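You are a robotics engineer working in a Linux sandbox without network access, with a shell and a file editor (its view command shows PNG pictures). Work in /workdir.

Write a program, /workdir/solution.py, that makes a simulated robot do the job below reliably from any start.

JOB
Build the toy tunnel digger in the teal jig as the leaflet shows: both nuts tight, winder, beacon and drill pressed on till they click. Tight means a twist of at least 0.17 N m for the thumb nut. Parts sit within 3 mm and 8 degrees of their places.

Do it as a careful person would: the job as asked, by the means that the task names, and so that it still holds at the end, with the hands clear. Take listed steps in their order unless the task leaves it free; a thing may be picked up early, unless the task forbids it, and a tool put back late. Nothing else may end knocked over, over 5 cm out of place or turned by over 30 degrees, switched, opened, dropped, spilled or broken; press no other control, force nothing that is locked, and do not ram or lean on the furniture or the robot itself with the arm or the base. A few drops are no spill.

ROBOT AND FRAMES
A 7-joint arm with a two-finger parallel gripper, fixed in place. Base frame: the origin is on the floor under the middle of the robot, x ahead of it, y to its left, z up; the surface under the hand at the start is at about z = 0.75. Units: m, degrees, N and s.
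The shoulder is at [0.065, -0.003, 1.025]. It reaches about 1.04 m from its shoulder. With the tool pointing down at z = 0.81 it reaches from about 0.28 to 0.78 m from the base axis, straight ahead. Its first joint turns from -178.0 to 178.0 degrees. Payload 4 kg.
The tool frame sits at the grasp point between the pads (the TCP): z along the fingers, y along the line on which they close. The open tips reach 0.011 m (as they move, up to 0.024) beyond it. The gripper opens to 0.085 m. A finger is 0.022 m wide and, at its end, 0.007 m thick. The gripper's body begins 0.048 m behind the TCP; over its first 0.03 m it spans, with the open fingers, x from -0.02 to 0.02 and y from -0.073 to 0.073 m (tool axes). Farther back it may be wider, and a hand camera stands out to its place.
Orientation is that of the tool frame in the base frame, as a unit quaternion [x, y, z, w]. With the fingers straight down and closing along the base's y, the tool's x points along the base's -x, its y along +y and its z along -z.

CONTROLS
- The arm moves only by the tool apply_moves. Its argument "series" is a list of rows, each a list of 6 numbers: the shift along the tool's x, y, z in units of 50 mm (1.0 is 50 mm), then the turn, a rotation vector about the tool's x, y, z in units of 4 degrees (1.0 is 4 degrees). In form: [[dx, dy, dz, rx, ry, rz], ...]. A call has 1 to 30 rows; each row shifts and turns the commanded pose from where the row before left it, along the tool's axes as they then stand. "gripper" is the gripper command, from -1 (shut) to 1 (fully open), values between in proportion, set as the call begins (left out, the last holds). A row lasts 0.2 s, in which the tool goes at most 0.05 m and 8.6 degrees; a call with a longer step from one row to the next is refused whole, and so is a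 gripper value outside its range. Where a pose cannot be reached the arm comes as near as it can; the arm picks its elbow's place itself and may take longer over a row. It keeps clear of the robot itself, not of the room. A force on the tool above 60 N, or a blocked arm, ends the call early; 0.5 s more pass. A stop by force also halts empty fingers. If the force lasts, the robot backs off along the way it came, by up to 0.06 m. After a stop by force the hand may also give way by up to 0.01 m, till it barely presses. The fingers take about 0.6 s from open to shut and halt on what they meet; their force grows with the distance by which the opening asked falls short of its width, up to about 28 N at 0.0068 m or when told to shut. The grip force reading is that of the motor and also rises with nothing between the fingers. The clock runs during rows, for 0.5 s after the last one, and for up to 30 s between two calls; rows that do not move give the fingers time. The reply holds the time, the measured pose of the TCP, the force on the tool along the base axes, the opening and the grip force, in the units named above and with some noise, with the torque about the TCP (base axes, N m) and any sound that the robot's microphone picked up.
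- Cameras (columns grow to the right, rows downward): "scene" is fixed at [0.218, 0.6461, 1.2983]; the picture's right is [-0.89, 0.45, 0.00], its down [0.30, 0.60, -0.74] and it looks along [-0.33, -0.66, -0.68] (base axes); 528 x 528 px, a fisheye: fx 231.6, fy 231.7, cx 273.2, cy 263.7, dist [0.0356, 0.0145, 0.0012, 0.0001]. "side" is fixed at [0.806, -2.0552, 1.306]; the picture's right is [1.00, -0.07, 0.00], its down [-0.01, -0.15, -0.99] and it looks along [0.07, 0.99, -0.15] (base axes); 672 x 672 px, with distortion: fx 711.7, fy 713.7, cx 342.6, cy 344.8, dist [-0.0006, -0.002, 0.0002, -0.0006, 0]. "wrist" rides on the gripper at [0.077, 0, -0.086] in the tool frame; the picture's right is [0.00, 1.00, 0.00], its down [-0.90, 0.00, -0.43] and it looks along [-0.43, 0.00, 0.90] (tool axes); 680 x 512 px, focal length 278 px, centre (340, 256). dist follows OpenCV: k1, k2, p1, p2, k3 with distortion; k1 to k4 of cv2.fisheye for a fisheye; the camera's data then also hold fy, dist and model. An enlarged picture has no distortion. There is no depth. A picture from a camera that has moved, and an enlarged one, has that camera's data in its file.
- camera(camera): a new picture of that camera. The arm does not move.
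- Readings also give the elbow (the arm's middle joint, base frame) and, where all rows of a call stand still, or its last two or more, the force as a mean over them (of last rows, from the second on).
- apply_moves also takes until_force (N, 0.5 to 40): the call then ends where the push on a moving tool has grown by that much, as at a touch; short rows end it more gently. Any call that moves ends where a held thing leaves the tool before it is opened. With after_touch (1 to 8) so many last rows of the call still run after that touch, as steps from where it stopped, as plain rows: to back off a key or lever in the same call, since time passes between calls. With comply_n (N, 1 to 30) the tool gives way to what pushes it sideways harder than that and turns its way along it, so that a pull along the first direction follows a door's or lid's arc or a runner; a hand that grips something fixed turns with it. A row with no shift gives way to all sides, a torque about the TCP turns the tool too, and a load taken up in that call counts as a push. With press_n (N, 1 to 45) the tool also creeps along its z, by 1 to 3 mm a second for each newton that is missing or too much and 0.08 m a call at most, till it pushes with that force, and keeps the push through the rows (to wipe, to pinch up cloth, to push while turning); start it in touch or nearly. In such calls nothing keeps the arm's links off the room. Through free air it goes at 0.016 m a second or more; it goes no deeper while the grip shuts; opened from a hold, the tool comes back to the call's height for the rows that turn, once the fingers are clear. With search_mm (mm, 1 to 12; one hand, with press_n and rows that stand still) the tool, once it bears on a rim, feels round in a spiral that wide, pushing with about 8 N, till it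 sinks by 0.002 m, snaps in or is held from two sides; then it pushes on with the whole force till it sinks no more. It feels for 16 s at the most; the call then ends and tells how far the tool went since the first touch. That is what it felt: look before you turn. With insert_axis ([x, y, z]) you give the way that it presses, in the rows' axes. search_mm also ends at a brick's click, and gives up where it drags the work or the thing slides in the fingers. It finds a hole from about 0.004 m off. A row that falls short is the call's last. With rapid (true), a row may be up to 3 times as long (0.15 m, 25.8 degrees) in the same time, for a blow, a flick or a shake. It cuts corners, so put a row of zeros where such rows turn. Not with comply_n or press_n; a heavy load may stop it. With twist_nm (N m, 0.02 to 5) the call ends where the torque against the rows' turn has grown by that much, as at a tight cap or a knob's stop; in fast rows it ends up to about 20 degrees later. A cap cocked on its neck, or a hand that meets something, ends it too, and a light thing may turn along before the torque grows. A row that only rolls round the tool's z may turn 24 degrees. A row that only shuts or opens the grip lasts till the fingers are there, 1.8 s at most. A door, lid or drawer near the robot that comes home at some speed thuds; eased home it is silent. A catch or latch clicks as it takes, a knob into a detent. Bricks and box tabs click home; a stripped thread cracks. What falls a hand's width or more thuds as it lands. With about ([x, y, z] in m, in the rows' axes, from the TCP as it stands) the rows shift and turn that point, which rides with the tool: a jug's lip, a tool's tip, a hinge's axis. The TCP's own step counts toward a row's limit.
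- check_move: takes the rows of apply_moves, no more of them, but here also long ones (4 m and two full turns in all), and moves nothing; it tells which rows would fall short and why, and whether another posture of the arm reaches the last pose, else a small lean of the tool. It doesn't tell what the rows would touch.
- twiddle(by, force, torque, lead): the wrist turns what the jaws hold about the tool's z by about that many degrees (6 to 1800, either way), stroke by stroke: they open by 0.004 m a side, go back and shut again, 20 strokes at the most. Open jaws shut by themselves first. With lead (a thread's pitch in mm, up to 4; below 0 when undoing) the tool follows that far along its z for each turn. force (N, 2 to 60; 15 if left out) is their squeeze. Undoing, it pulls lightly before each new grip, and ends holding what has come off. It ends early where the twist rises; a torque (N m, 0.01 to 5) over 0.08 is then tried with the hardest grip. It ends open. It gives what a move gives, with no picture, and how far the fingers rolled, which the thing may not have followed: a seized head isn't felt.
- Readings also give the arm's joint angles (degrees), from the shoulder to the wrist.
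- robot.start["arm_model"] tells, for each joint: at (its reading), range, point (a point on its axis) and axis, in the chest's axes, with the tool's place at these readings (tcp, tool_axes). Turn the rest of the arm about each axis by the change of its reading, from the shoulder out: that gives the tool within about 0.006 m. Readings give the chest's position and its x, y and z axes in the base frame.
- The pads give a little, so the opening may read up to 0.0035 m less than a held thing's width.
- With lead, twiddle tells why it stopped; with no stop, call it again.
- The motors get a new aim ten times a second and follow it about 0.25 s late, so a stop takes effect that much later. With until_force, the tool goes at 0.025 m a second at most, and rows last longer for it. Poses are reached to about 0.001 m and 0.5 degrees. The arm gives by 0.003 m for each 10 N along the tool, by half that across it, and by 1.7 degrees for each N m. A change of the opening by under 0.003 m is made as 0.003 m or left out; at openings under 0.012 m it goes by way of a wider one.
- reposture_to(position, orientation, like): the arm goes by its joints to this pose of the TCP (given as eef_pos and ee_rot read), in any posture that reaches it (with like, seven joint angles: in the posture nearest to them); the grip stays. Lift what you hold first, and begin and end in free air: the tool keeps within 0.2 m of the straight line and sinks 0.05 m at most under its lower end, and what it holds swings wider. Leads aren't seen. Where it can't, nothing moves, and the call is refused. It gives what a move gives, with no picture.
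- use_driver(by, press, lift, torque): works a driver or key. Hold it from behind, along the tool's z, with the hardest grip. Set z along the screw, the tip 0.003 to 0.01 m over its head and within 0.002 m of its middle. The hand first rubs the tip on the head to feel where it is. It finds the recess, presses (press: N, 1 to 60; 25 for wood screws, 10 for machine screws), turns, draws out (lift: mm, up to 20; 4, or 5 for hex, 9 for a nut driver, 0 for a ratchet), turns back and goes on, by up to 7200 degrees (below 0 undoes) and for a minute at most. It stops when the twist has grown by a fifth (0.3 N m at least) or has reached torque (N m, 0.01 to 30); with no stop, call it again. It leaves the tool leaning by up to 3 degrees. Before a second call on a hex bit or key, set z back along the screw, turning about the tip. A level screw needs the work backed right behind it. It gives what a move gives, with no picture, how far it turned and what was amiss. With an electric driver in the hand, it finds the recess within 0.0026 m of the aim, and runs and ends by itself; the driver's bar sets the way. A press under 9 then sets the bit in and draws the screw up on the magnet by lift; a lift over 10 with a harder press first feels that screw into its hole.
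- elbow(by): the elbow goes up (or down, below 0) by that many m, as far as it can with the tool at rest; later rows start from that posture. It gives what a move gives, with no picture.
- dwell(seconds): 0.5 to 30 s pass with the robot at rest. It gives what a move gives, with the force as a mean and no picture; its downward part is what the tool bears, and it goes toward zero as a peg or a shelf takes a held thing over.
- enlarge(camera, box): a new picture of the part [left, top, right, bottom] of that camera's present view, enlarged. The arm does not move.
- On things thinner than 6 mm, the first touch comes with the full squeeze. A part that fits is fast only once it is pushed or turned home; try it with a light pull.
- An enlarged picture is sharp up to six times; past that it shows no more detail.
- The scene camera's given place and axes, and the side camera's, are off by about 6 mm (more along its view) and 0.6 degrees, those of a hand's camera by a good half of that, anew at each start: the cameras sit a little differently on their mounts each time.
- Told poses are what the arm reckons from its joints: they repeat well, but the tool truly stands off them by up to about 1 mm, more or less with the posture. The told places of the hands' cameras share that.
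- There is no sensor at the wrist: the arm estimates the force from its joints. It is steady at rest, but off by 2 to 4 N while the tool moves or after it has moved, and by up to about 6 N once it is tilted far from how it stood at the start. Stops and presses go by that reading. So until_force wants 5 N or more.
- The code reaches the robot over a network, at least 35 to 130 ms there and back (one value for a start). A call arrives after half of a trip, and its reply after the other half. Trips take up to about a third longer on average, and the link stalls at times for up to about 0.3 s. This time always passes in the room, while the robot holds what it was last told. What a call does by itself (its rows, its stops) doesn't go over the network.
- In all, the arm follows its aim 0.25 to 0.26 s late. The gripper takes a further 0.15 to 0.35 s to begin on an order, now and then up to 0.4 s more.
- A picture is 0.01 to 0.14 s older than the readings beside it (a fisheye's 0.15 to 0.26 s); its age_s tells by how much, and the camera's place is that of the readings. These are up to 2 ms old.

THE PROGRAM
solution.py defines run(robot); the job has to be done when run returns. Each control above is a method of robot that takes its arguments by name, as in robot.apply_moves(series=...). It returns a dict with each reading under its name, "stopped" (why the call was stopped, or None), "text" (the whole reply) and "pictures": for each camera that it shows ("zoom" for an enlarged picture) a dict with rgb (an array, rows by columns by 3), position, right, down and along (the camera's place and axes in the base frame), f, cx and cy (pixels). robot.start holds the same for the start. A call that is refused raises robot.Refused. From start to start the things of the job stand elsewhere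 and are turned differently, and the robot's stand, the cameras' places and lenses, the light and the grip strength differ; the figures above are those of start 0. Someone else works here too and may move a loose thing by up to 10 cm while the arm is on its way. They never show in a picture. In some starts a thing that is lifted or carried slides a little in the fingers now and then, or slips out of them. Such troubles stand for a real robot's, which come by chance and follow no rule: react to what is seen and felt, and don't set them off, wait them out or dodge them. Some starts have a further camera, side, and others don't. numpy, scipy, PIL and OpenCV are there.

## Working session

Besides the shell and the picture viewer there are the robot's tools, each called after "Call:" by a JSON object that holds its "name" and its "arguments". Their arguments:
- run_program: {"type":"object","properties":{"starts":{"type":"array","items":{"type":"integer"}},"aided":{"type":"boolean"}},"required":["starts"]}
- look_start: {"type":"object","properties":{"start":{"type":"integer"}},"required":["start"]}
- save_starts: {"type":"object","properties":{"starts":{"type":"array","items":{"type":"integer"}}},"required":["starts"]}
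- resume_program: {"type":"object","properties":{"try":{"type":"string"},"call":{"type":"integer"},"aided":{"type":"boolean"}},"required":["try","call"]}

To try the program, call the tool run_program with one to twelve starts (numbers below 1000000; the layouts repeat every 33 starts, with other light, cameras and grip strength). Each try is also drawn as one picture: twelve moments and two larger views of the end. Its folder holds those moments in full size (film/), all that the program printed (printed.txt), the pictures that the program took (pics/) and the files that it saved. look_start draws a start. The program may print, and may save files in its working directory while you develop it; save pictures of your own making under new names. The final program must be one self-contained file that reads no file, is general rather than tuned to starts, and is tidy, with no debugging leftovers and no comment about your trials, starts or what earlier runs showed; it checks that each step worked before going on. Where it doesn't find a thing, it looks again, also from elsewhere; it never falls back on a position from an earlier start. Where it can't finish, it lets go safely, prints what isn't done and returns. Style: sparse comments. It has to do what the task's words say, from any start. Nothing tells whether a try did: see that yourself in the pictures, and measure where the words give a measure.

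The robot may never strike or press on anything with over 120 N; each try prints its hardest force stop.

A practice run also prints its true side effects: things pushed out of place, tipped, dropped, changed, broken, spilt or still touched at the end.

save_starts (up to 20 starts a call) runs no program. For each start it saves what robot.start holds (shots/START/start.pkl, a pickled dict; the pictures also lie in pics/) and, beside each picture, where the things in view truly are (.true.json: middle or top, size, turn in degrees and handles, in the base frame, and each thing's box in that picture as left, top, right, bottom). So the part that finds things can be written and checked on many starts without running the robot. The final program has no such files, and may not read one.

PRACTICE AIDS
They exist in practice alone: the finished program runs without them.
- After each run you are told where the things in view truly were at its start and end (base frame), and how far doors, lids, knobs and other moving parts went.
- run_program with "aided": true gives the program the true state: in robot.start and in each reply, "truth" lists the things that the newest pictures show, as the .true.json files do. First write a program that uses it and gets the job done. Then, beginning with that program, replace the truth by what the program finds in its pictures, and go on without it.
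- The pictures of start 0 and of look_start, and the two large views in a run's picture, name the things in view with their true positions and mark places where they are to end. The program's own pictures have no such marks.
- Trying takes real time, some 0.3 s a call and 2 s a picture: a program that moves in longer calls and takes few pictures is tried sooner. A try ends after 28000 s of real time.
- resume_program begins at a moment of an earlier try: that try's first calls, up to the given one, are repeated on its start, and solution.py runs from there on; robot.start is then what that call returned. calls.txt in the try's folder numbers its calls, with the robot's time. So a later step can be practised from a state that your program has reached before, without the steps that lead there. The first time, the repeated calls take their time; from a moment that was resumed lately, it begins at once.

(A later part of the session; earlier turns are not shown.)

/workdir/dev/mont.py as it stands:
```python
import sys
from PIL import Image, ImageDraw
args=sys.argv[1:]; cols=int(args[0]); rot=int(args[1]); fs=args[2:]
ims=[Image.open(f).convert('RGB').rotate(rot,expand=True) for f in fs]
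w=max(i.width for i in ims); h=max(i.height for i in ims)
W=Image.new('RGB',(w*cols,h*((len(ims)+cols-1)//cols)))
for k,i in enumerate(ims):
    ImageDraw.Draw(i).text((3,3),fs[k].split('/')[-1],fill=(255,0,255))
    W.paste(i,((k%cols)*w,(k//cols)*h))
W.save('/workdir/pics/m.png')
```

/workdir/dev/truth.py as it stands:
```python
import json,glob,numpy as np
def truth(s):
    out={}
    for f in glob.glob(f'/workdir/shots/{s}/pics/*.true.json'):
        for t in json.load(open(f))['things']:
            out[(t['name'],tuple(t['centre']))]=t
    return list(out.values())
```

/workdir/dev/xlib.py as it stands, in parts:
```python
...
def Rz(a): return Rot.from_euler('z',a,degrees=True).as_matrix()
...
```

View /workdir/pics/p1.png

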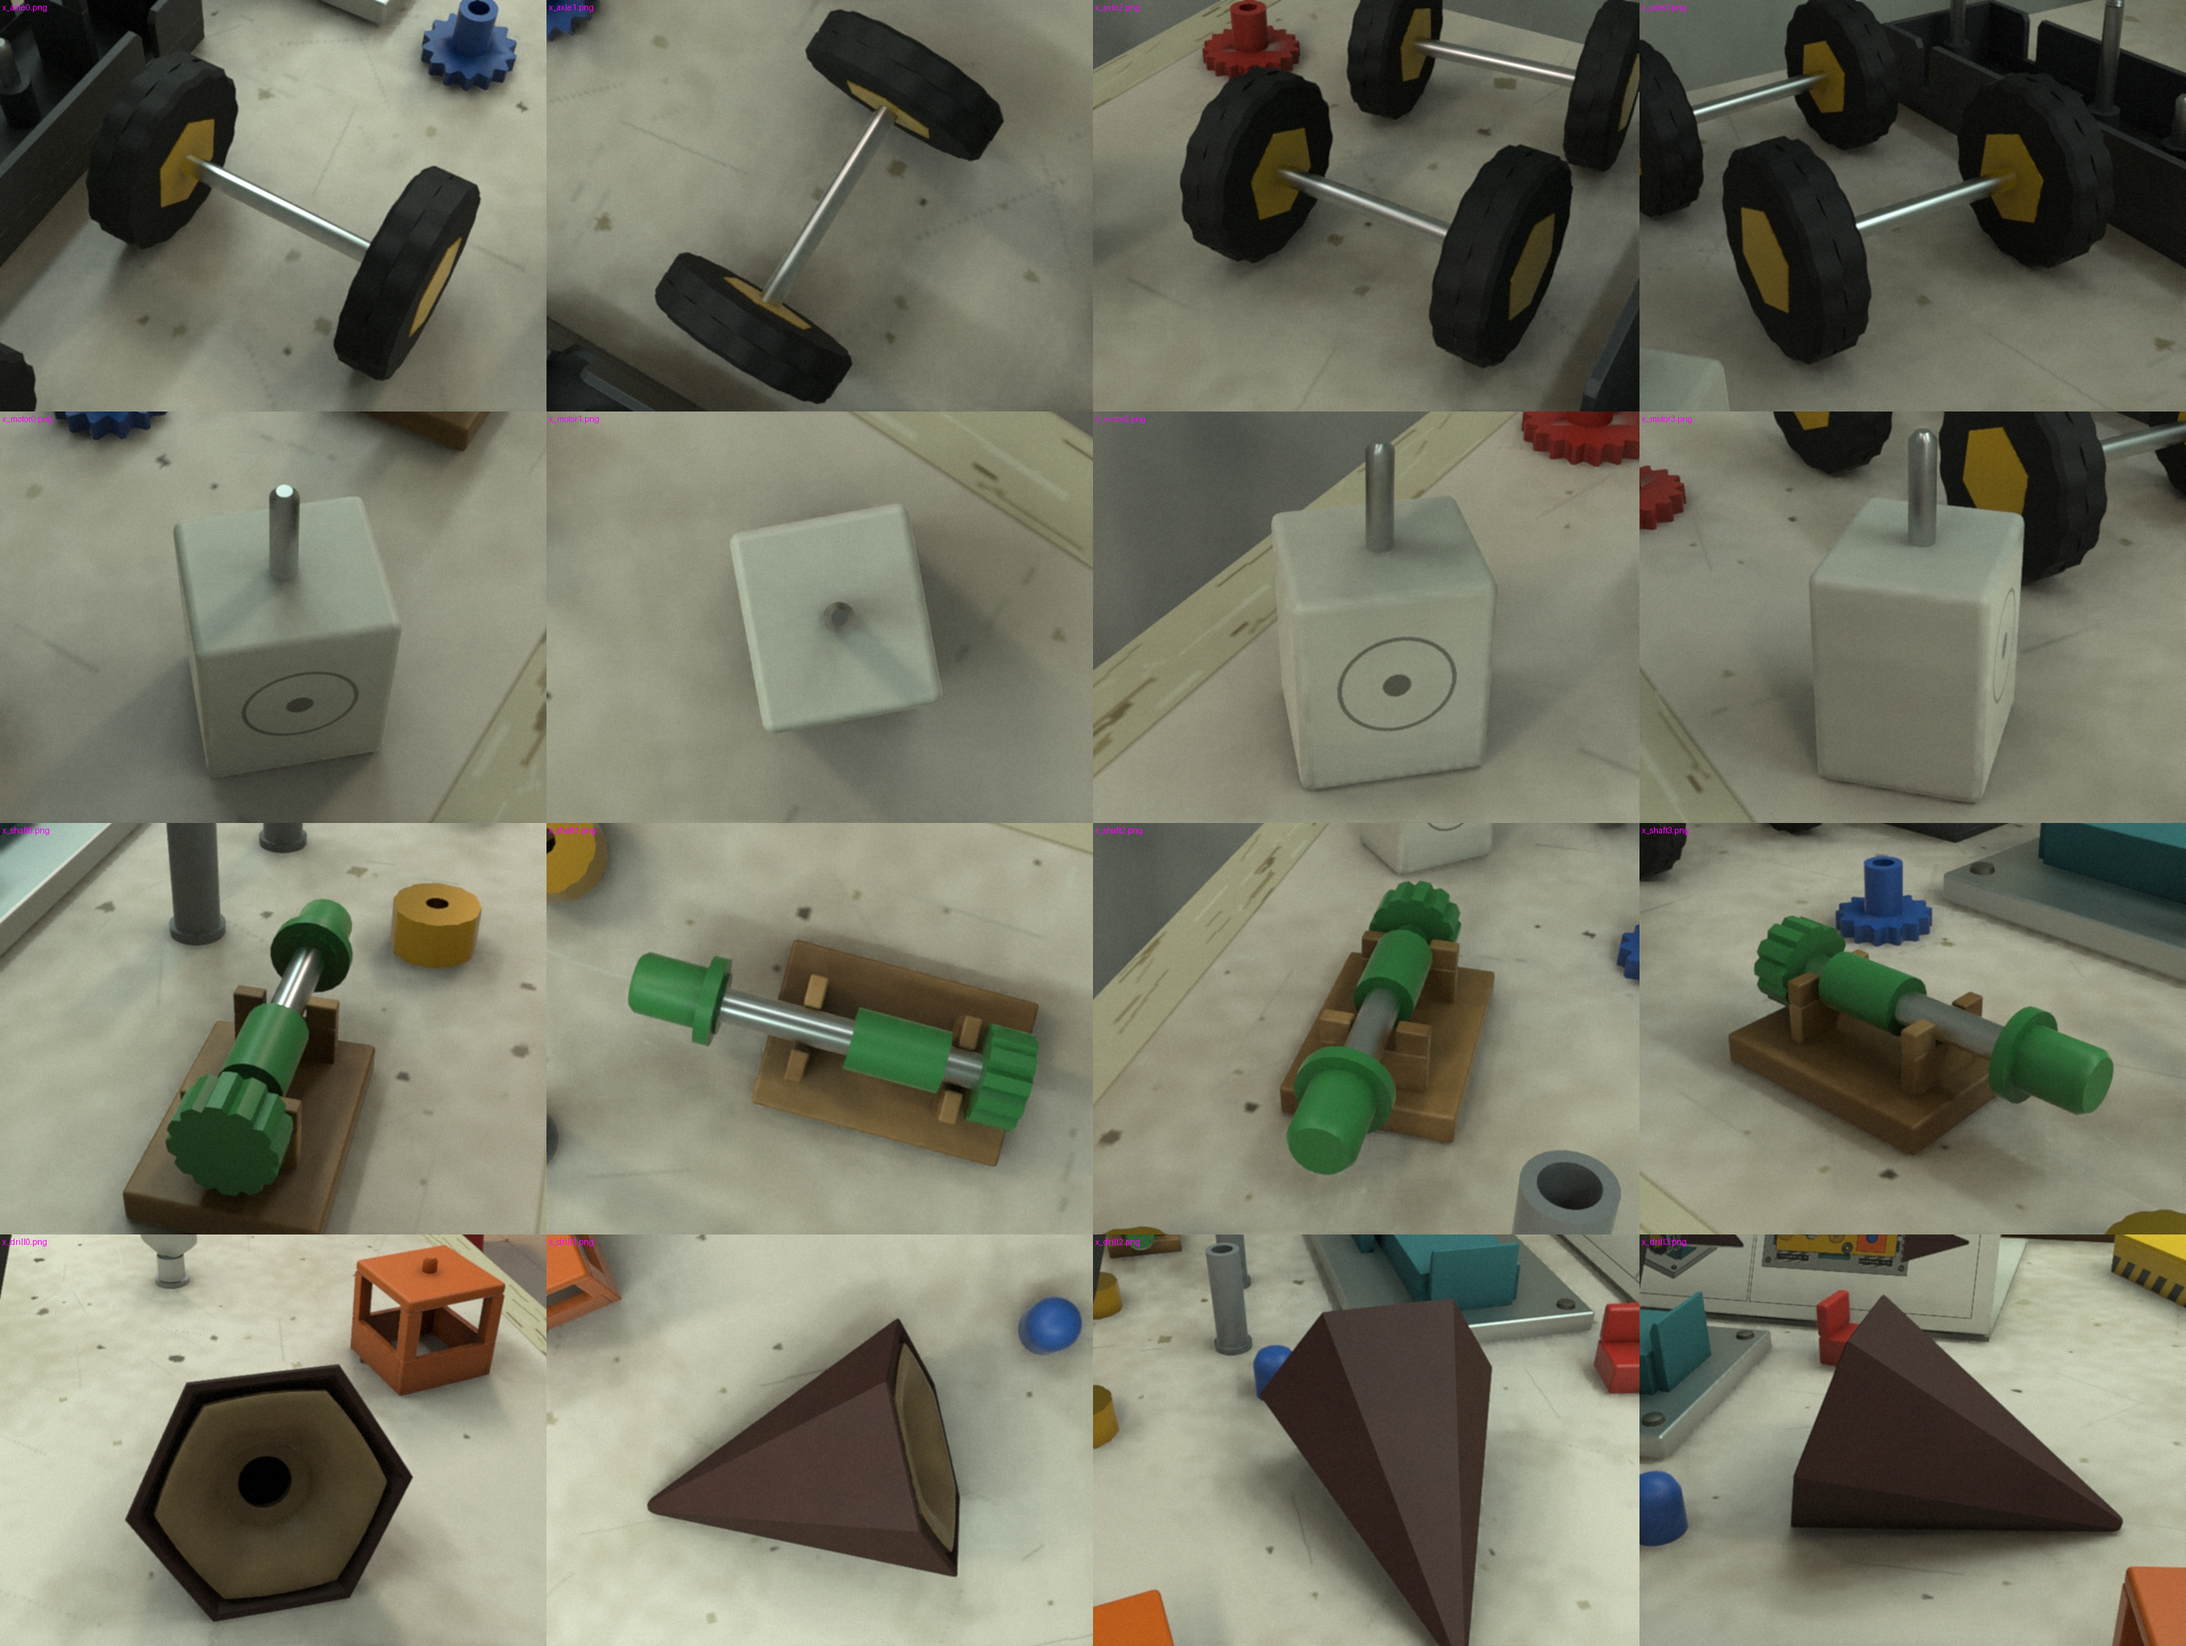

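View /workdir/pics/p2.png

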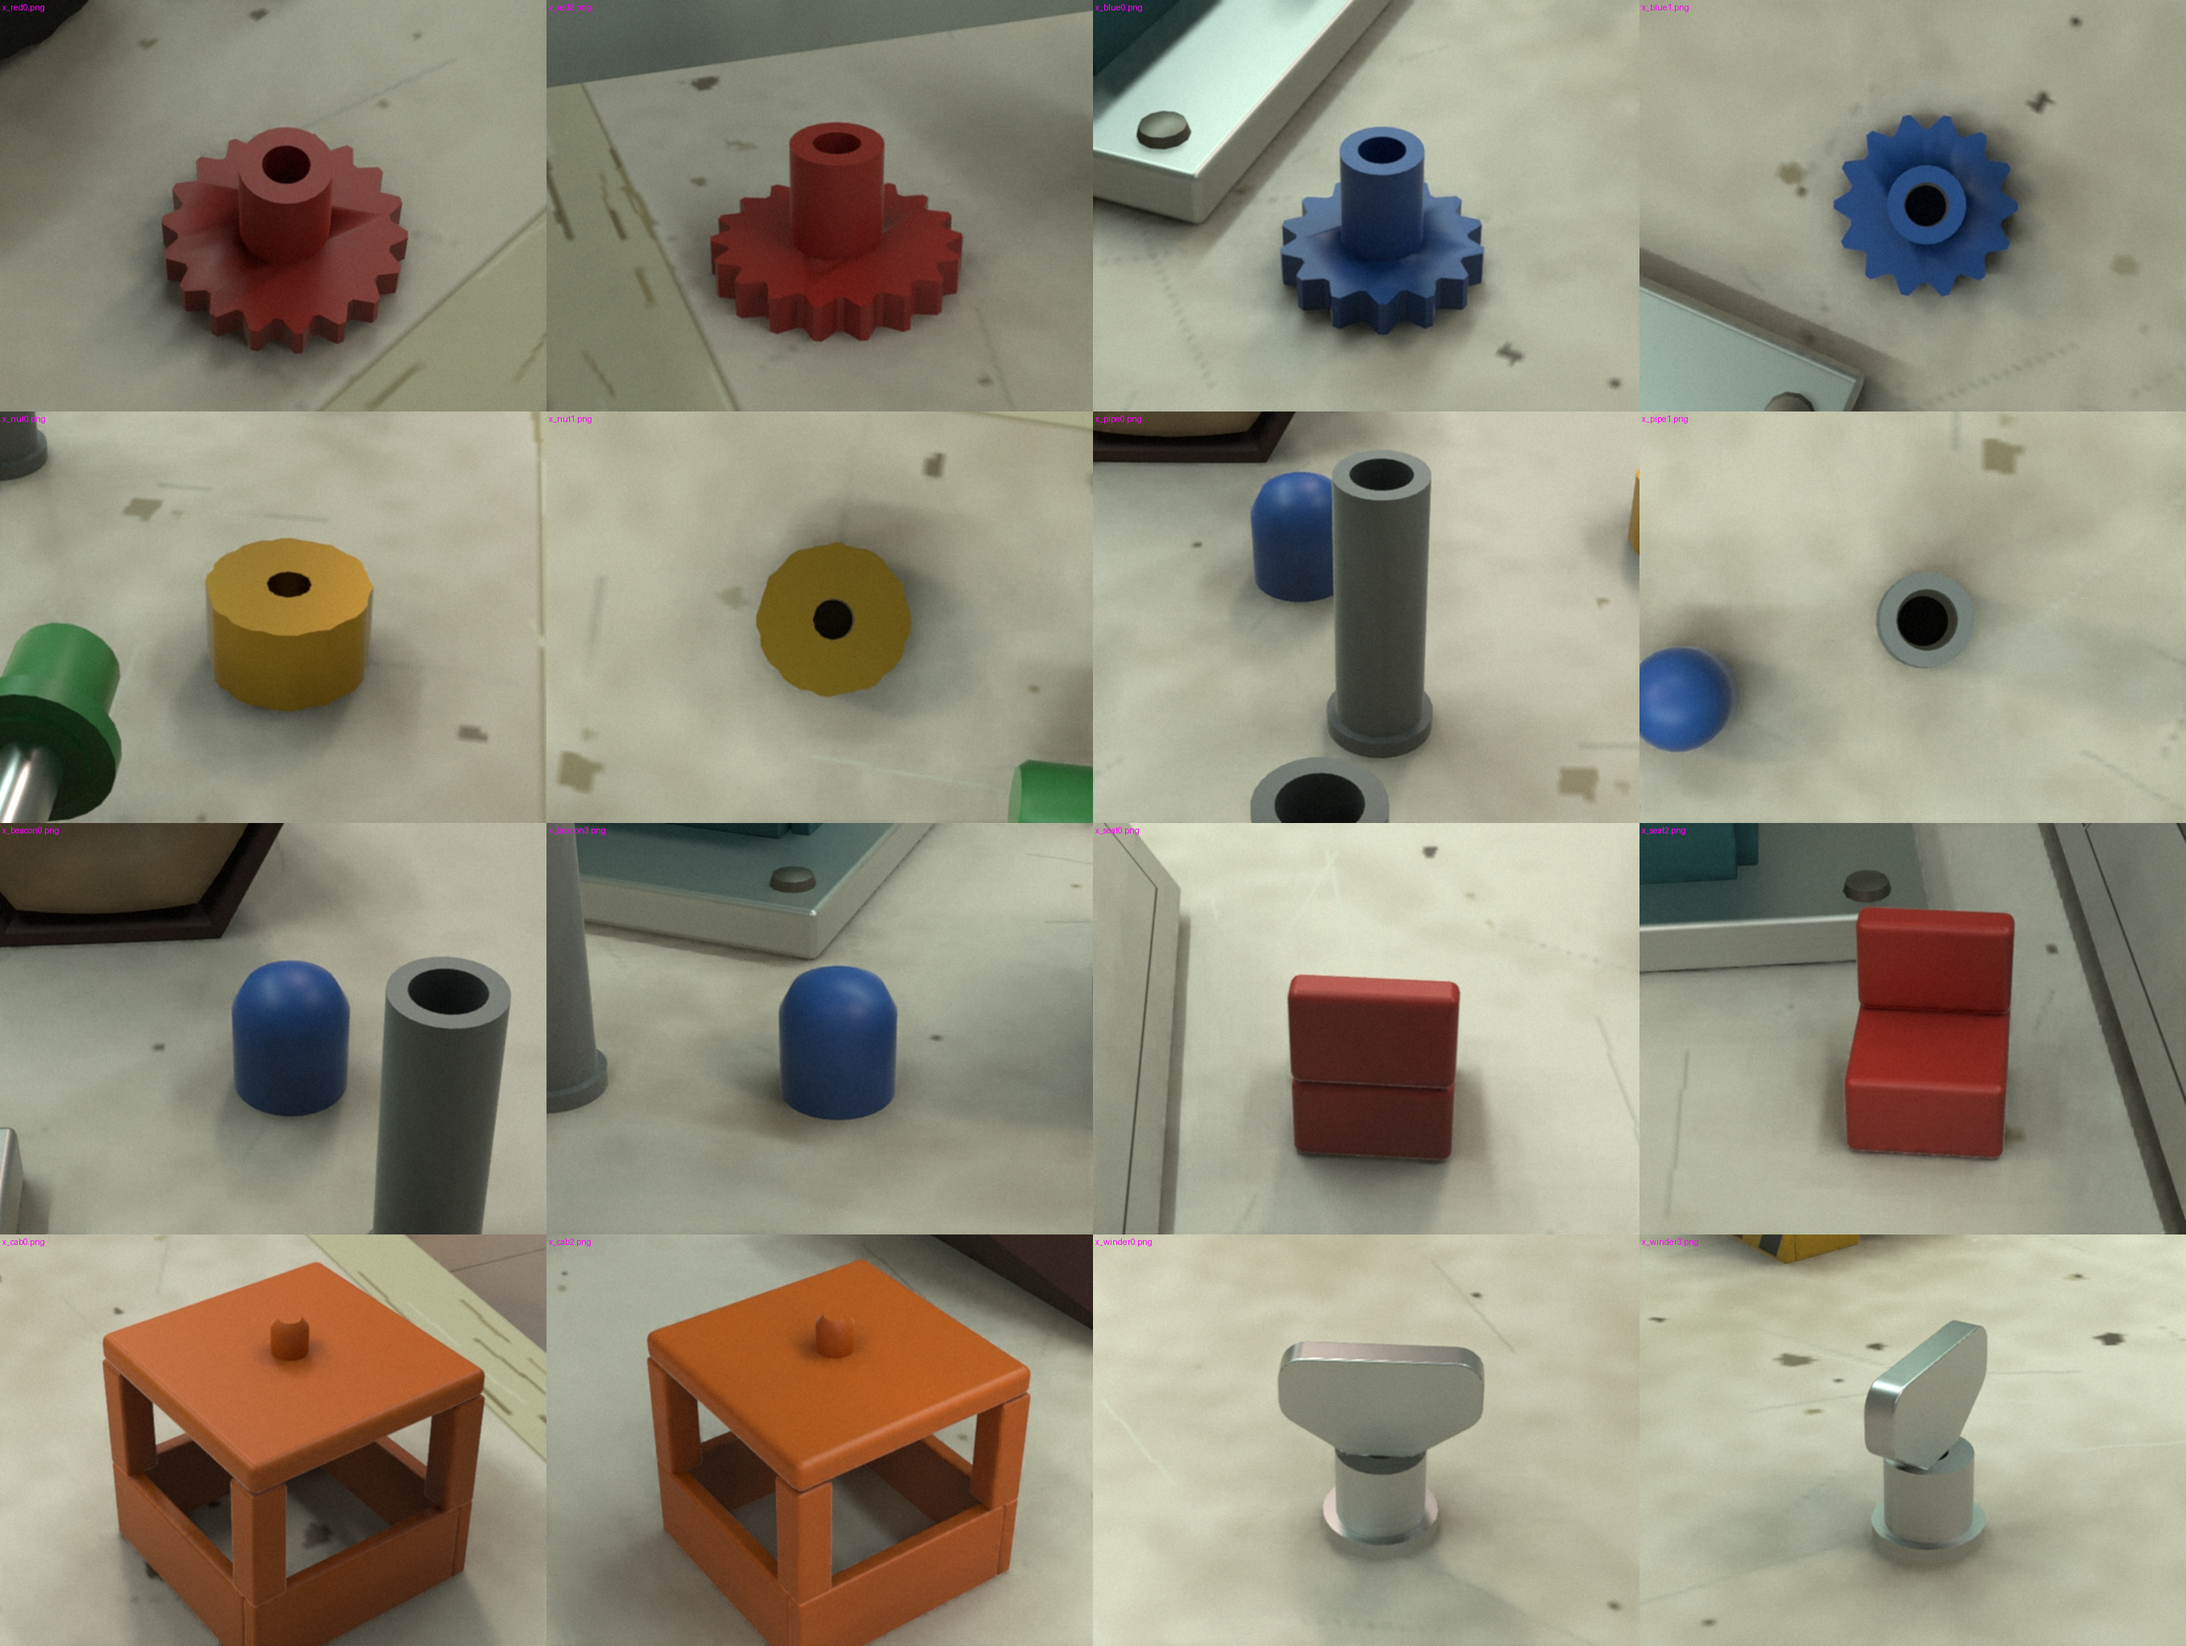

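```bash
cd /workdir/runs/006_start8; python3 ../../dev/mont.py 3 180 x_jig1a.png x_jig1b.png x_jig2a.png x_jig6a.png x_jig6b.png x_she0a.png x_she0b.png x_she0c.png x_she2c.png x_grip1.png x_grip0.png x_grip-0.5.png
```

```text
(no output)
```

View /workdir/pics/m.png

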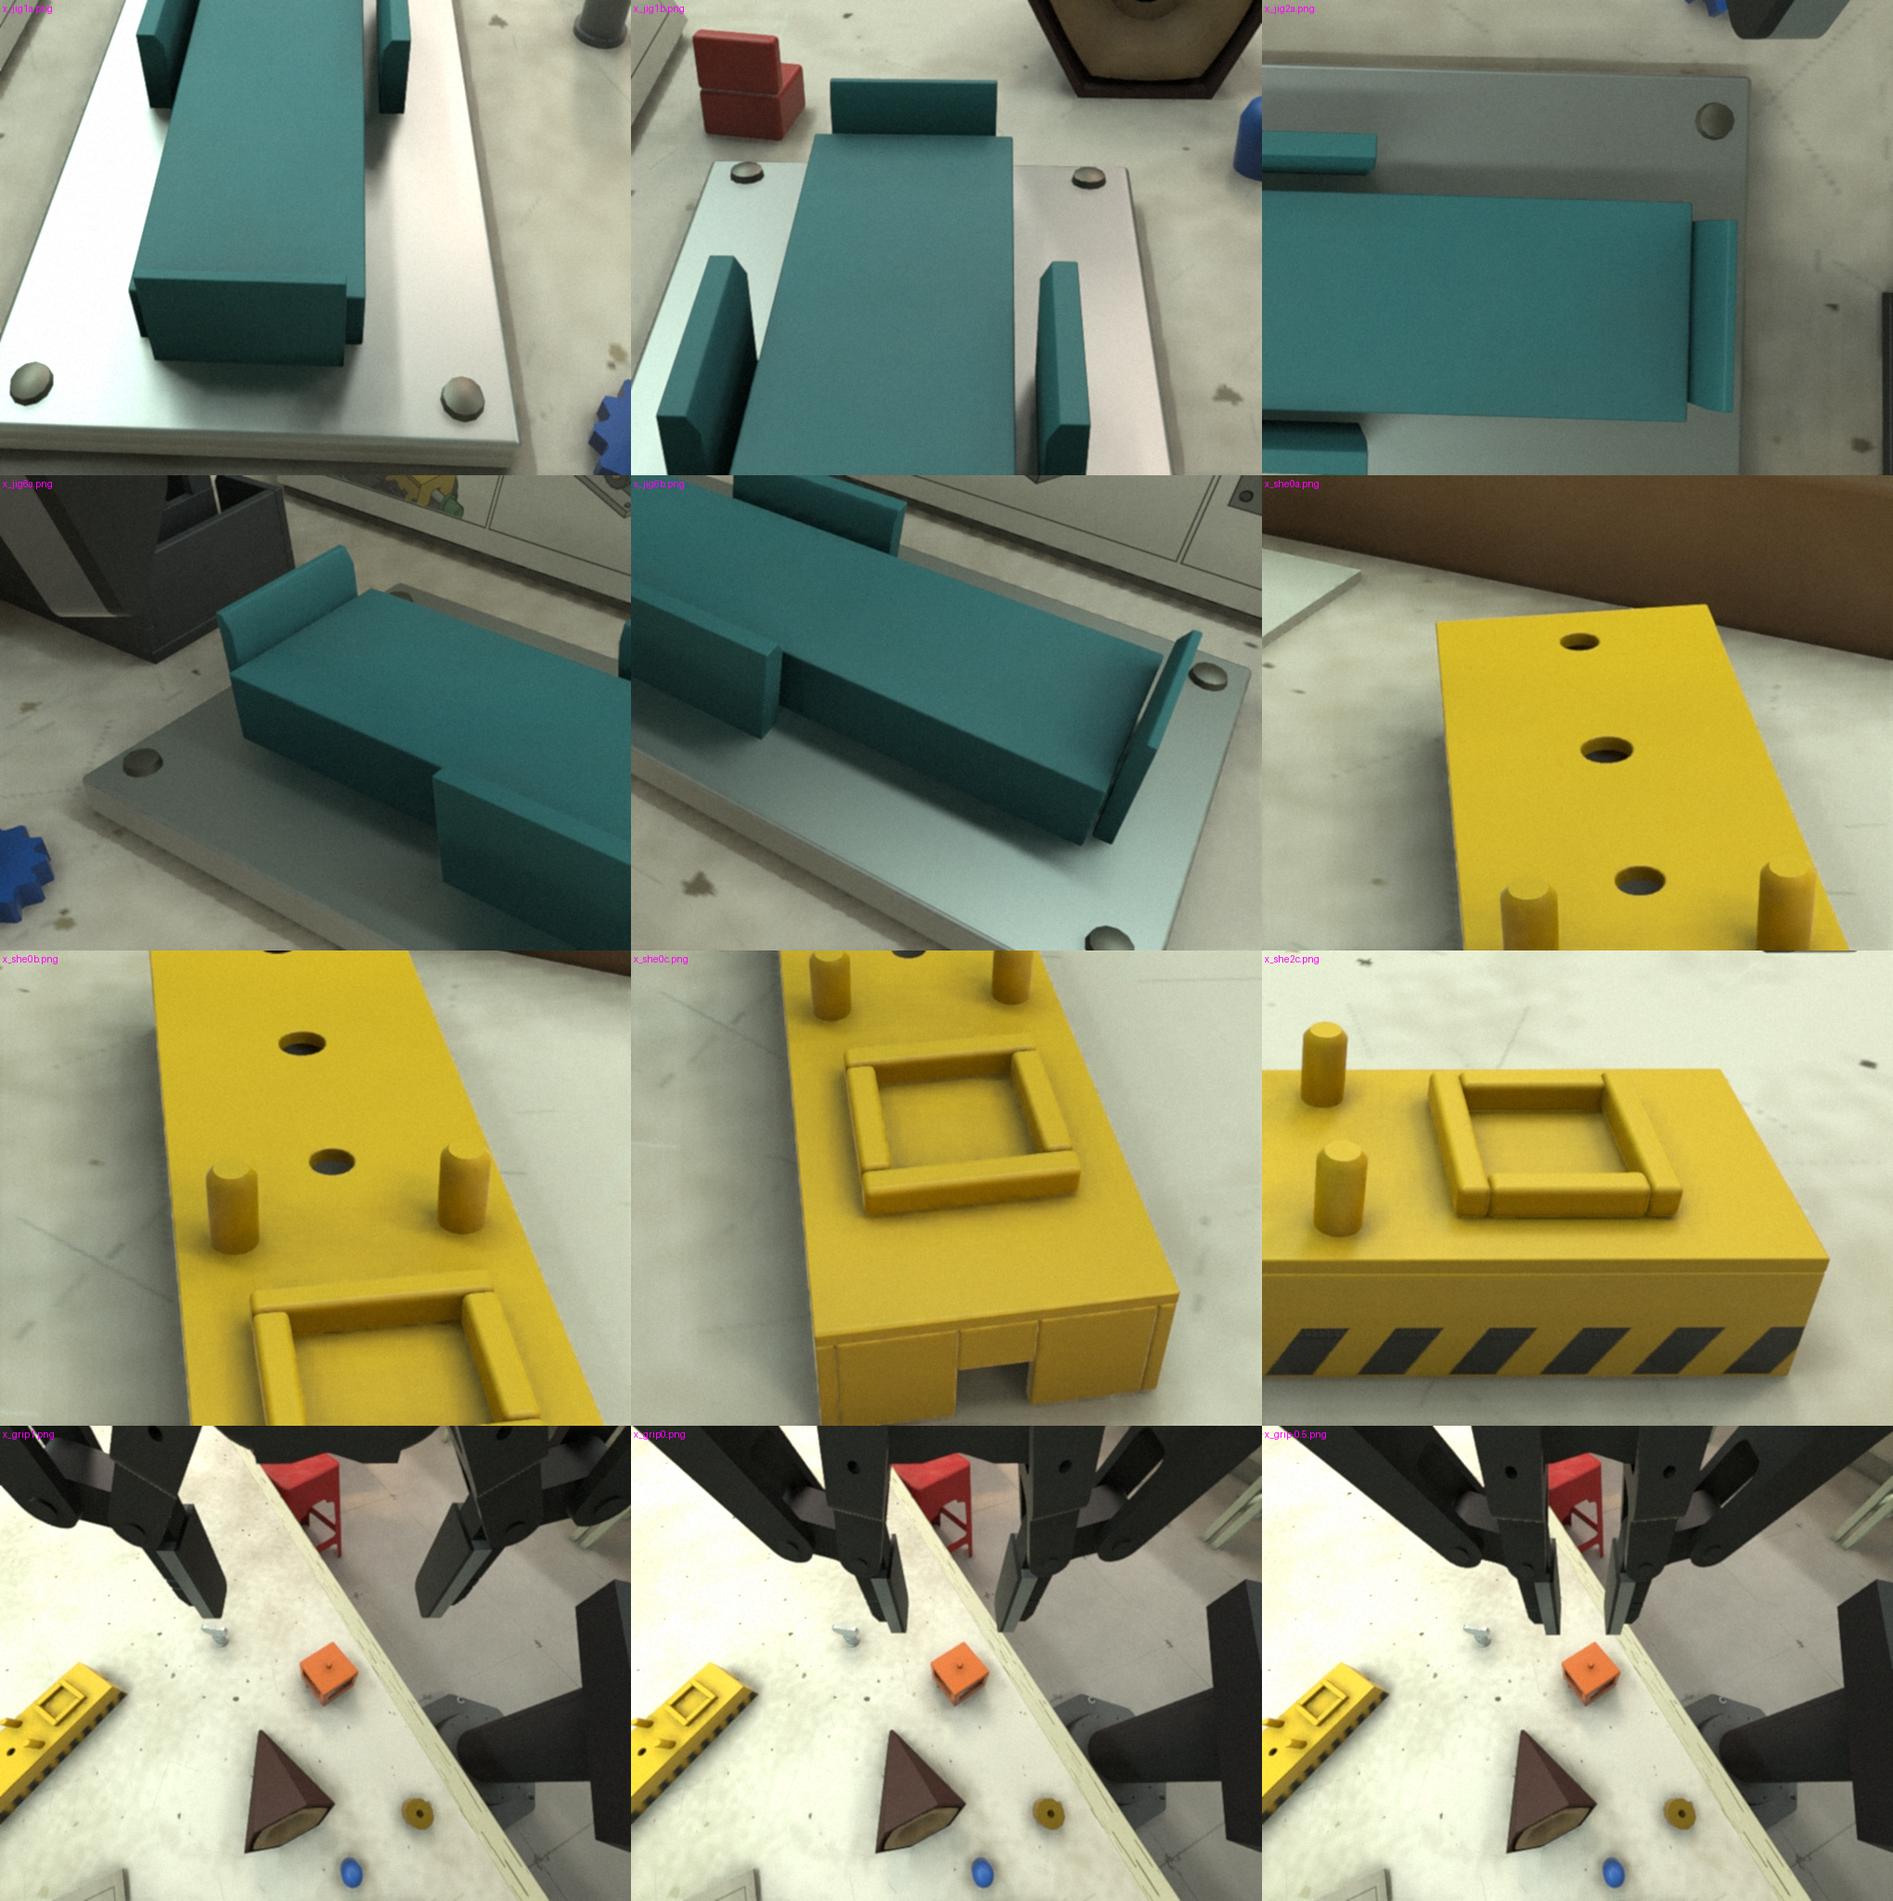

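```bash
cd /workdir/dev
python3 - <<'E'
from xlib import *
import glob
A=[];Pp=[]
for s in range(36):
    d=pickle.load(open(f'../shots/{s}/start.pkl','rb')); P=d['pictures']['wrist']
    R=Rot.from_quat(d['ee_rot']).as_matrix(); C=np.array([P['right'],P['down'],P['along']]).T
    A.append(R.T@C); Pp.append(R.T@(P['position']-d['eef_pos']))
print(np.mean(A,0).round(5),np.mean(Pp,0),np.std(Pp,0))
for n in ['jig0f','jig0a','jig0b','jig1f','jig1a','jig1b','cha2f','cha2a','cha2c']:
    P=pickle.load(open(f'../runs/006_start8/{n}.pkl','rb')); print(n,P['position'],P['along'],P['f'],P['cx'],P['cy'],P['age_s'],(P['p']+P['R']@np.mean(Pp,0)).round(4))
E
head -20 ../runs/006_start8/calls.txt
```

```text
[[ 2.0000e-05 -9.0277e-01 -4.3012e-01]
 [ 1.0000e+00  1.9000e-04 -3.4000e-04]
 [ 3.9000e-04 -4.3012e-01  9.0278e-01]] [ 7.69104485e-02 -3.99411742e-05 -8.64618018e-02] [0.00056442 0.00055799 0.00061365]
jig0f [0.303  0.5569 1.0053] [ 0.3135 -0.2987 -0.9014] 277.7 340.0 256.0 0.039 [0.3039 0.5572 1.0051]
jig0a [0.3028 0.5566 1.005 ] [ 0.3136 -0.2986 -0.9014] 1067.0 345.8 553.7 0.042 [0.3039 0.5572 1.0051]
jig0b [0.3029 0.5565 1.0046] [ 0.3136 -0.2985 -0.9014] 1341.5 340.0 -29.0 0.022 [0.3039 0.5572 1.0051]
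jig1f [0.2484 0.6042 0.9237] [ 0.5661 -0.5199 -0.6397] 277.7 340.0 256.0 0.035 [0.2487 0.6047 0.9236]
jig1a [0.2484 0.6041 0.9237] [ 0.566  -0.5199 -0.6397] 867.1 338.4 465.2 0.035 [0.2487 0.6047 0.9236]
jig1b [0.2484 0.6042 0.9237] [ 0.566  -0.5199 -0.6397] 1367.3 344.9 49.2 0.025 [0.2487 0.6047 0.9236]
cha2f [0.2727 0.484  0.9345] [-0.134   0.7585 -0.6377] 277.7 340.0 256.0 0.019 [0.2734 0.4846 0.9347]
cha2a [0.2725 0.4842 0.9343] [-0.1334  0.7593 -0.6368] 1653.5 107.8 17.9 0.019 [0.2734 0.4846 0.9347]
cha2c [0.2726 0.4841 0.9342] [-0.1337  0.7591 -0.637 ] 1258.4 575.6 462.2 0.019 [0.2734 0.4846 0.9347]
1 2.2 s apply_moves
2 2.3 s camera
3 2.3 s enlarge
4 2.4 s enlarge
5 4.0 s apply_moves
6 4.8 s elbow
7 4.9 s camera
8 5.0 s enlarge
9 5.1 s enlarge
10 8.9 s apply_moves
11 10.3 s elbow
12 10.4 s camera
13 10.4 s enlarge
14 10.5 s enlarge
15 12.1 s apply_moves
16 12.2 s camera
17 12.3 s enlarge
18 12.4 s enlarge
19 15.4 s apply_moves
20 17.2 s elbow
```

```bash
cd /workdir/dev; cat > s1_geo.py <<'E'
"""Builds the toy tunnel digger in the teal jig.

Every part is a set of convex solids. These are fitted to the edges in wrist camera pictures to find a part on the bench,
in the fingers or on the toy, and they also serve to plan grasps that touch nothing else.
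Jig frame: x along the jig toward the drill, y away from the robot, z up from the bench.
"""
import itertools

import cv2
import numpy as np
from scipy.spatial import ConvexHull, cKDTree
from scipy.spatial.transform import Rotation

MM = 0.001
EX, EY, EZ = np.eye(3)


# ---------------------------------------------------------------- geometry

def unit(v):
    return v / np.maximum(np.linalg.norm(v, axis=-1, keepdims=True), 1e-12)


def wrap(deg, period=360.0):
    return (deg + period / 2) % period - period / 2


def rot(axis, deg):
    return Rotation.from_rotvec(np.asarray(axis, float) * deg, degrees=True).as_matrix()


def rotvec(R):
    return Rotation.from_matrix(R).as_rotvec(degrees=True)


def pose(p=(0, 0, 0), R=None):
    T = np.eye(4)
    T[:3, 3] = p
    if R is not None:
        T[:3, :3] = R
    return T


def flat(x, y, z, yaw=0.0):
    return pose((x, y, z), rot(EZ, yaw))


def inv(T):
    return pose(-T[:3, :3].T @ T[:3, 3], T[:3, :3].T)


def apply(T, pts):
    return np.asarray(pts) @ T[:3, :3].T + T[:3, 3]


def shifted(T, d):
    return pose(T[:3, 3] + d, T[:3, :3])


def yaw_of(T):
    return np.degrees(np.arctan2(T[1, 0], T[0, 0]))


def angle(a, b):
    return np.degrees(np.arccos(np.clip(unit(a) @ unit(b), -1, 1)))


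def gap(A, B):
    return np.linalg.norm(A[:3, 3] - B[:3, 3]), np.linalg.norm(rotvec(A[:3, :3].T @ B[:3, :3]))


def turn_onto(a, b):
    return rot(unit(np.cross(a, b)), angle(a, b))


# ---------------------------------------------------------------- shapes (given in mm)

def box(x, y, z, bevel=0.0):
    corners = np.array(list(itertools.product(x, y, z)), float)
    if not bevel:
        return corners
    inward = np.sign(corners.mean(0) - corners) * bevel
    return np.vstack([corners + inward * (1 - e) for e in np.eye(3)])


def along(axis, pts):
    return np.roll(pts, (axis + 1) % 3, axis=1)


def lathe(profile, at=(0, 0), axis=2, n=24):
    a = np.arange(n) * 2 * np.pi / n
    return along(axis, np.vstack([np.c_[at[0] + r * np.cos(a), at[1] + r * np.sin(a), np.full(n, h)] for r, h in profile]))


def rod(r, span, at=(0, 0), axis=2, tip=0.0, n=24):
    top = [(r, span[1] - tip), (r - tip, span[1])] if tip else [(r, span[1])]
    return lathe([(r, span[0])] + top, at, axis, n)


def prism(outline, span, axis):
    return along(axis, np.array([(a, b, h) for h in span for a, b in outline], float))


def mirrored(pts, *axes):
    out = [pts]
    for k in axes:
        out += [p * (1 - 2 * np.eye(3)[k]) for p in out]
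    return out


def ring(r, h, at=(0, 0), axis=2, side=1, n=24):
    return lathe([(r, h)], at, axis, n), side * np.eye(3)[axis]


class Solid:
    def __init__(self, colour, pts):
        self.colour, self.pts = colour, pts * MM
        hull = ConvexHull(pts)
        eq = hull.equations
        face = np.argmax(np.abs(eq[:, None] - eq[None]).max(2) < 1e-5, axis=1)
        self.planes = eq[np.unique(face)] * [1, 1, 1, MM]
        self.triangles = self.pts[hull.simplices]
        self.edges = [(*np.delete(tri, k), eq[i, :3], eq[j, :3])
                      for i, tri in enumerate(hull.simplices) for k, j in enumerate(hull.neighbors[i]) if face[i] < face[j]]


class Shape:
    """Convex solids, with points spread along their edges, along marks drawn on them and over their skin."""

    def __init__(self, solids, marks=(), pitch=1.2, skin=2.5):
        self.solids = [Solid(c, p) for c, p in solids]
        self.corners = np.vstack([s.pts for s in self.solids])
        self.lo, self.hi = self.corners.min(0), self.corners.max(0)
        self.middle, self.radius = (self.lo + self.hi) / 2, np.linalg.norm(self.hi - self.lo) / 2
        self.planes = np.vstack([s.planes for s in self.solids])
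        self.first = np.cumsum([0] + [len(s.planes) for s in self.solids[:-1]])
        rows, base = [], 0
        for s in self.solids:
            rows += [(base + i, base + j, n1, n2, n1 @ n2 < 0.55) for i, j, n1, n2 in s.edges]
            base += len(s.pts)
        for pts, normal in marks:
            rows += [(base + i, base + (i + 1) % len(pts), normal, normal, True) for i in range(len(pts))]
            base += len(pts)
        nodes = np.vstack([self.corners] + [pts * MM for pts, _ in marks])
        i, j, n1, n2, sharp = map(np.array, zip(*rows))
        length = np.linalg.norm(nodes[j] - nodes[i], axis=1)
        count = np.maximum(1, np.round(length / (pitch * MM))).astype(int)
        k = np.repeat(np.arange(len(i)), count)
        t = np.concatenate([(np.arange(c) + 0.5) / c for c in count])[:, None]
        self.ends = i[k], j[k], t
        edge = nodes[i[k]] * (1 - t) + nodes[j[k]] * t
        keep = self.depth(edge + unit(n1[k] + n2[k]) * 0.15 * MM) > 0
        self.ends = [e[keep] for e in self.ends]
        k = k[keep]
        self.edge, self.tangent = edge[keep], unit(nodes[j[k]] - nodes[i[k]])
        self.n1, self.n2, self.sharp = n1[k], n2[k], sharp[k]
        self.spread_skin(skin * MM)

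    def spread_skin(self, step):
        rng = np.random.default_rng(0)
        pts, colours = [], []
        for s in self.solids:
            tri = s.triangles
            area = np.linalg.norm(np.cross(tri[:, 1] - tri[:, 0], tri[:, 2] - tri[:, 0]), axis=1) / 2
            n = int(area.sum() / step ** 2) + 4
            pts.append(np.einsum('nk,nkd->nd', rng.dirichlet([1, 1, 1], n), tri[rng.choice(len(tri), n, p=area / area.sum())]))
            colours += [s.colour] * n
        pts = np.vstack(pts)
        keep = self.depth(pts) > -0.1 * MM
        self.skin, self.skin_colour = pts[keep], np.array(colours)[keep]

    def depth(self, pts):
        """Distance of points from the shape, never too large; below zero inside."""
        return np.maximum.reduceat(pts @ self.planes[:, :3].T + self.planes[:, 3], self.first, axis=1).min(1)

    def hides(self, pts, eye, grow=-0.15 * MM):
        out = np.zeros(len(pts), bool)
        ray = unit(eye - pts)
        near = np.linalg.norm(np.cross(self.middle - pts, ray), axis=1) < self.radius + abs(grow)
        if near.any():
            height = pts[near] @ self.planes[:, :3].T + self.planes[:, 3] - grow
            slope = (eye - pts[near]) @ self.planes[:, :3].T
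            slope[np.abs(slope) < 1e-12] = 1e-12
            t = -height / slope
            enter = np.maximum.reduceat(np.where(slope < 0, t, 0), self.first, axis=1)
            leave = np.minimum.reduceat(np.where(slope > 0, t, 1), self.first, axis=1)
            out[near] = (np.maximum(enter, 0) < np.minimum(leave, 1)).any(1)
        return out

    def visible_edges(self, eye):
        ray = eye - self.edge
        a, b = (ray * self.n1).sum(1) > 0, (ray * self.n2).sum(1) > 0
        k = np.flatnonzero((a != b) | (a & b & self.sharp))
        return k[~self.hides(self.edge[k], eye)]
E
cat > devview.py <<'E'
import pickle,numpy as np,cv2
def load(path): return pickle.load(open(path,'rb'))
E
python3 - <<'E'
# rough hand-eye calibration from speckles and leaflet features
from xlib import *
import glob,itertools
from scipy.optimize import least_squares
L=lambda n: pickle.load(open(f'../runs/006_start8/{n}.pkl','rb'))
def tri(obs,D=None):
    A=np.zeros((3,3));b=np.zeros(3)
    rs=[]
    for n,u,v in obs:
        P=L(n); d=ray(P,u,v); M=np.eye(3)-np.outer(d,d); A+=M; b+=M@P['position']; rs.append((M,P['position']))
    X=np.linalg.solve(A,b); return X,[np.linalg.norm(M@(X-c))*1000 for M,c in rs]
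k=2040/1924
def px(n,X,Y,col,row): return (n,679-(X*k-680*col),511-(Y*k-512*row))
out={}
for name,obs in dict(screw_rear_near=[px('jig1a',470,405,0,0),px('jig2a',1742,122,2,0),px('jig6a',145,772,0,1)],
  bed_rear_near=[px('jig1a',370,303,0,0),px('jig2a',1720,206,2,0),px('jig6a',235,686,0,1)],
  bed_rear_far=[px('jig1a',132,294,0,0),px('jig2a',1713,427,2,0),px('jig6a',378,598,0,1)],
  bed_front_near=[px('jig1b',1028,140,1,0),px('jig6b',1122,806,1,1)],
  bed_front_far=[px('jig1b',827,137,1,0),px('jig6b',1181,665,1,1)],
  plate_rear_near=[px('jig1a',527,449,0,0),px('jig2a',1778,79,2,0),px('jig6a',85,793,0,1)],
  screw_front_far=[px('jig1b',759,174,1,0),px('jig6b',1228,686,1,1)],
  guide_rear_near=[px('jig1a',352,289,0,0),px('jig2a',1766,224,2,0),px('jig6a',220,625,0,1)],
  guide_front_far=[px('jig1b',845,80,1,0),px('jig6b',1221,643,1,1)],
  side_near=[px('jig1a',416,40,0,0),px('jig1b',1108,432,1,0),px('jig2a',1399,136,2,0),px('jig6a',440,791,0,1)],
  side_near_in=[px('jig1a',397,40,0,0),px('jig1b',1076,432,1,0)],
  ).items():
    out[name]=tri(obs)
c=(out['bed_rear_near'][0]+out['bed_rear_far'][0]+out['bed_front_near'][0]+out['bed_front_far'][0])/4; c[2]=0.75
e=out['bed_front_near'][0]-out['bed_rear_near'][0]; yaw=np.degrees(np.arctan2(e[1],e[0])); print(c,yaw)
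for n,(X,r) in out.items(): print(n,(Rz(-yaw)@(X-c)*1000).round(1),np.round(r,1))
E
```

```text
[0.39900093 0.48297275 0.75      ] -45.21230974237738
screw_rear_near [-110.   -45.3   11.1] [2.6 1.8 3.2]
bed_rear_near [-98.5 -24.4  27.9] [2.6 2.5 3.4]
bed_rear_far [-98.4  24.1  28. ] [2.6 2.7 3.2]
bed_front_near [ 98.6 -24.4  28.2] [1.9 1.9]
bed_front_far [98.3 24.8 28.1] [1.7 1.7]
plate_rear_near [-118.1  -56.2    9.3] [2.4 2.5 3.2]
screw_front_far [109.8  45.3  11.4] [1.8 1.8]
guide_rear_near [-103.8  -20.6   40.3] [2.6 2.5 3.2]
guide_front_far [103.6  20.2  40.8] [1.8 1.8]
side_near [-26.3 -37.2  37.3] [1.6 1.8 2.9 3.6]
side_near_in [-218.   -19.6  195. ] [0. 0.]
```

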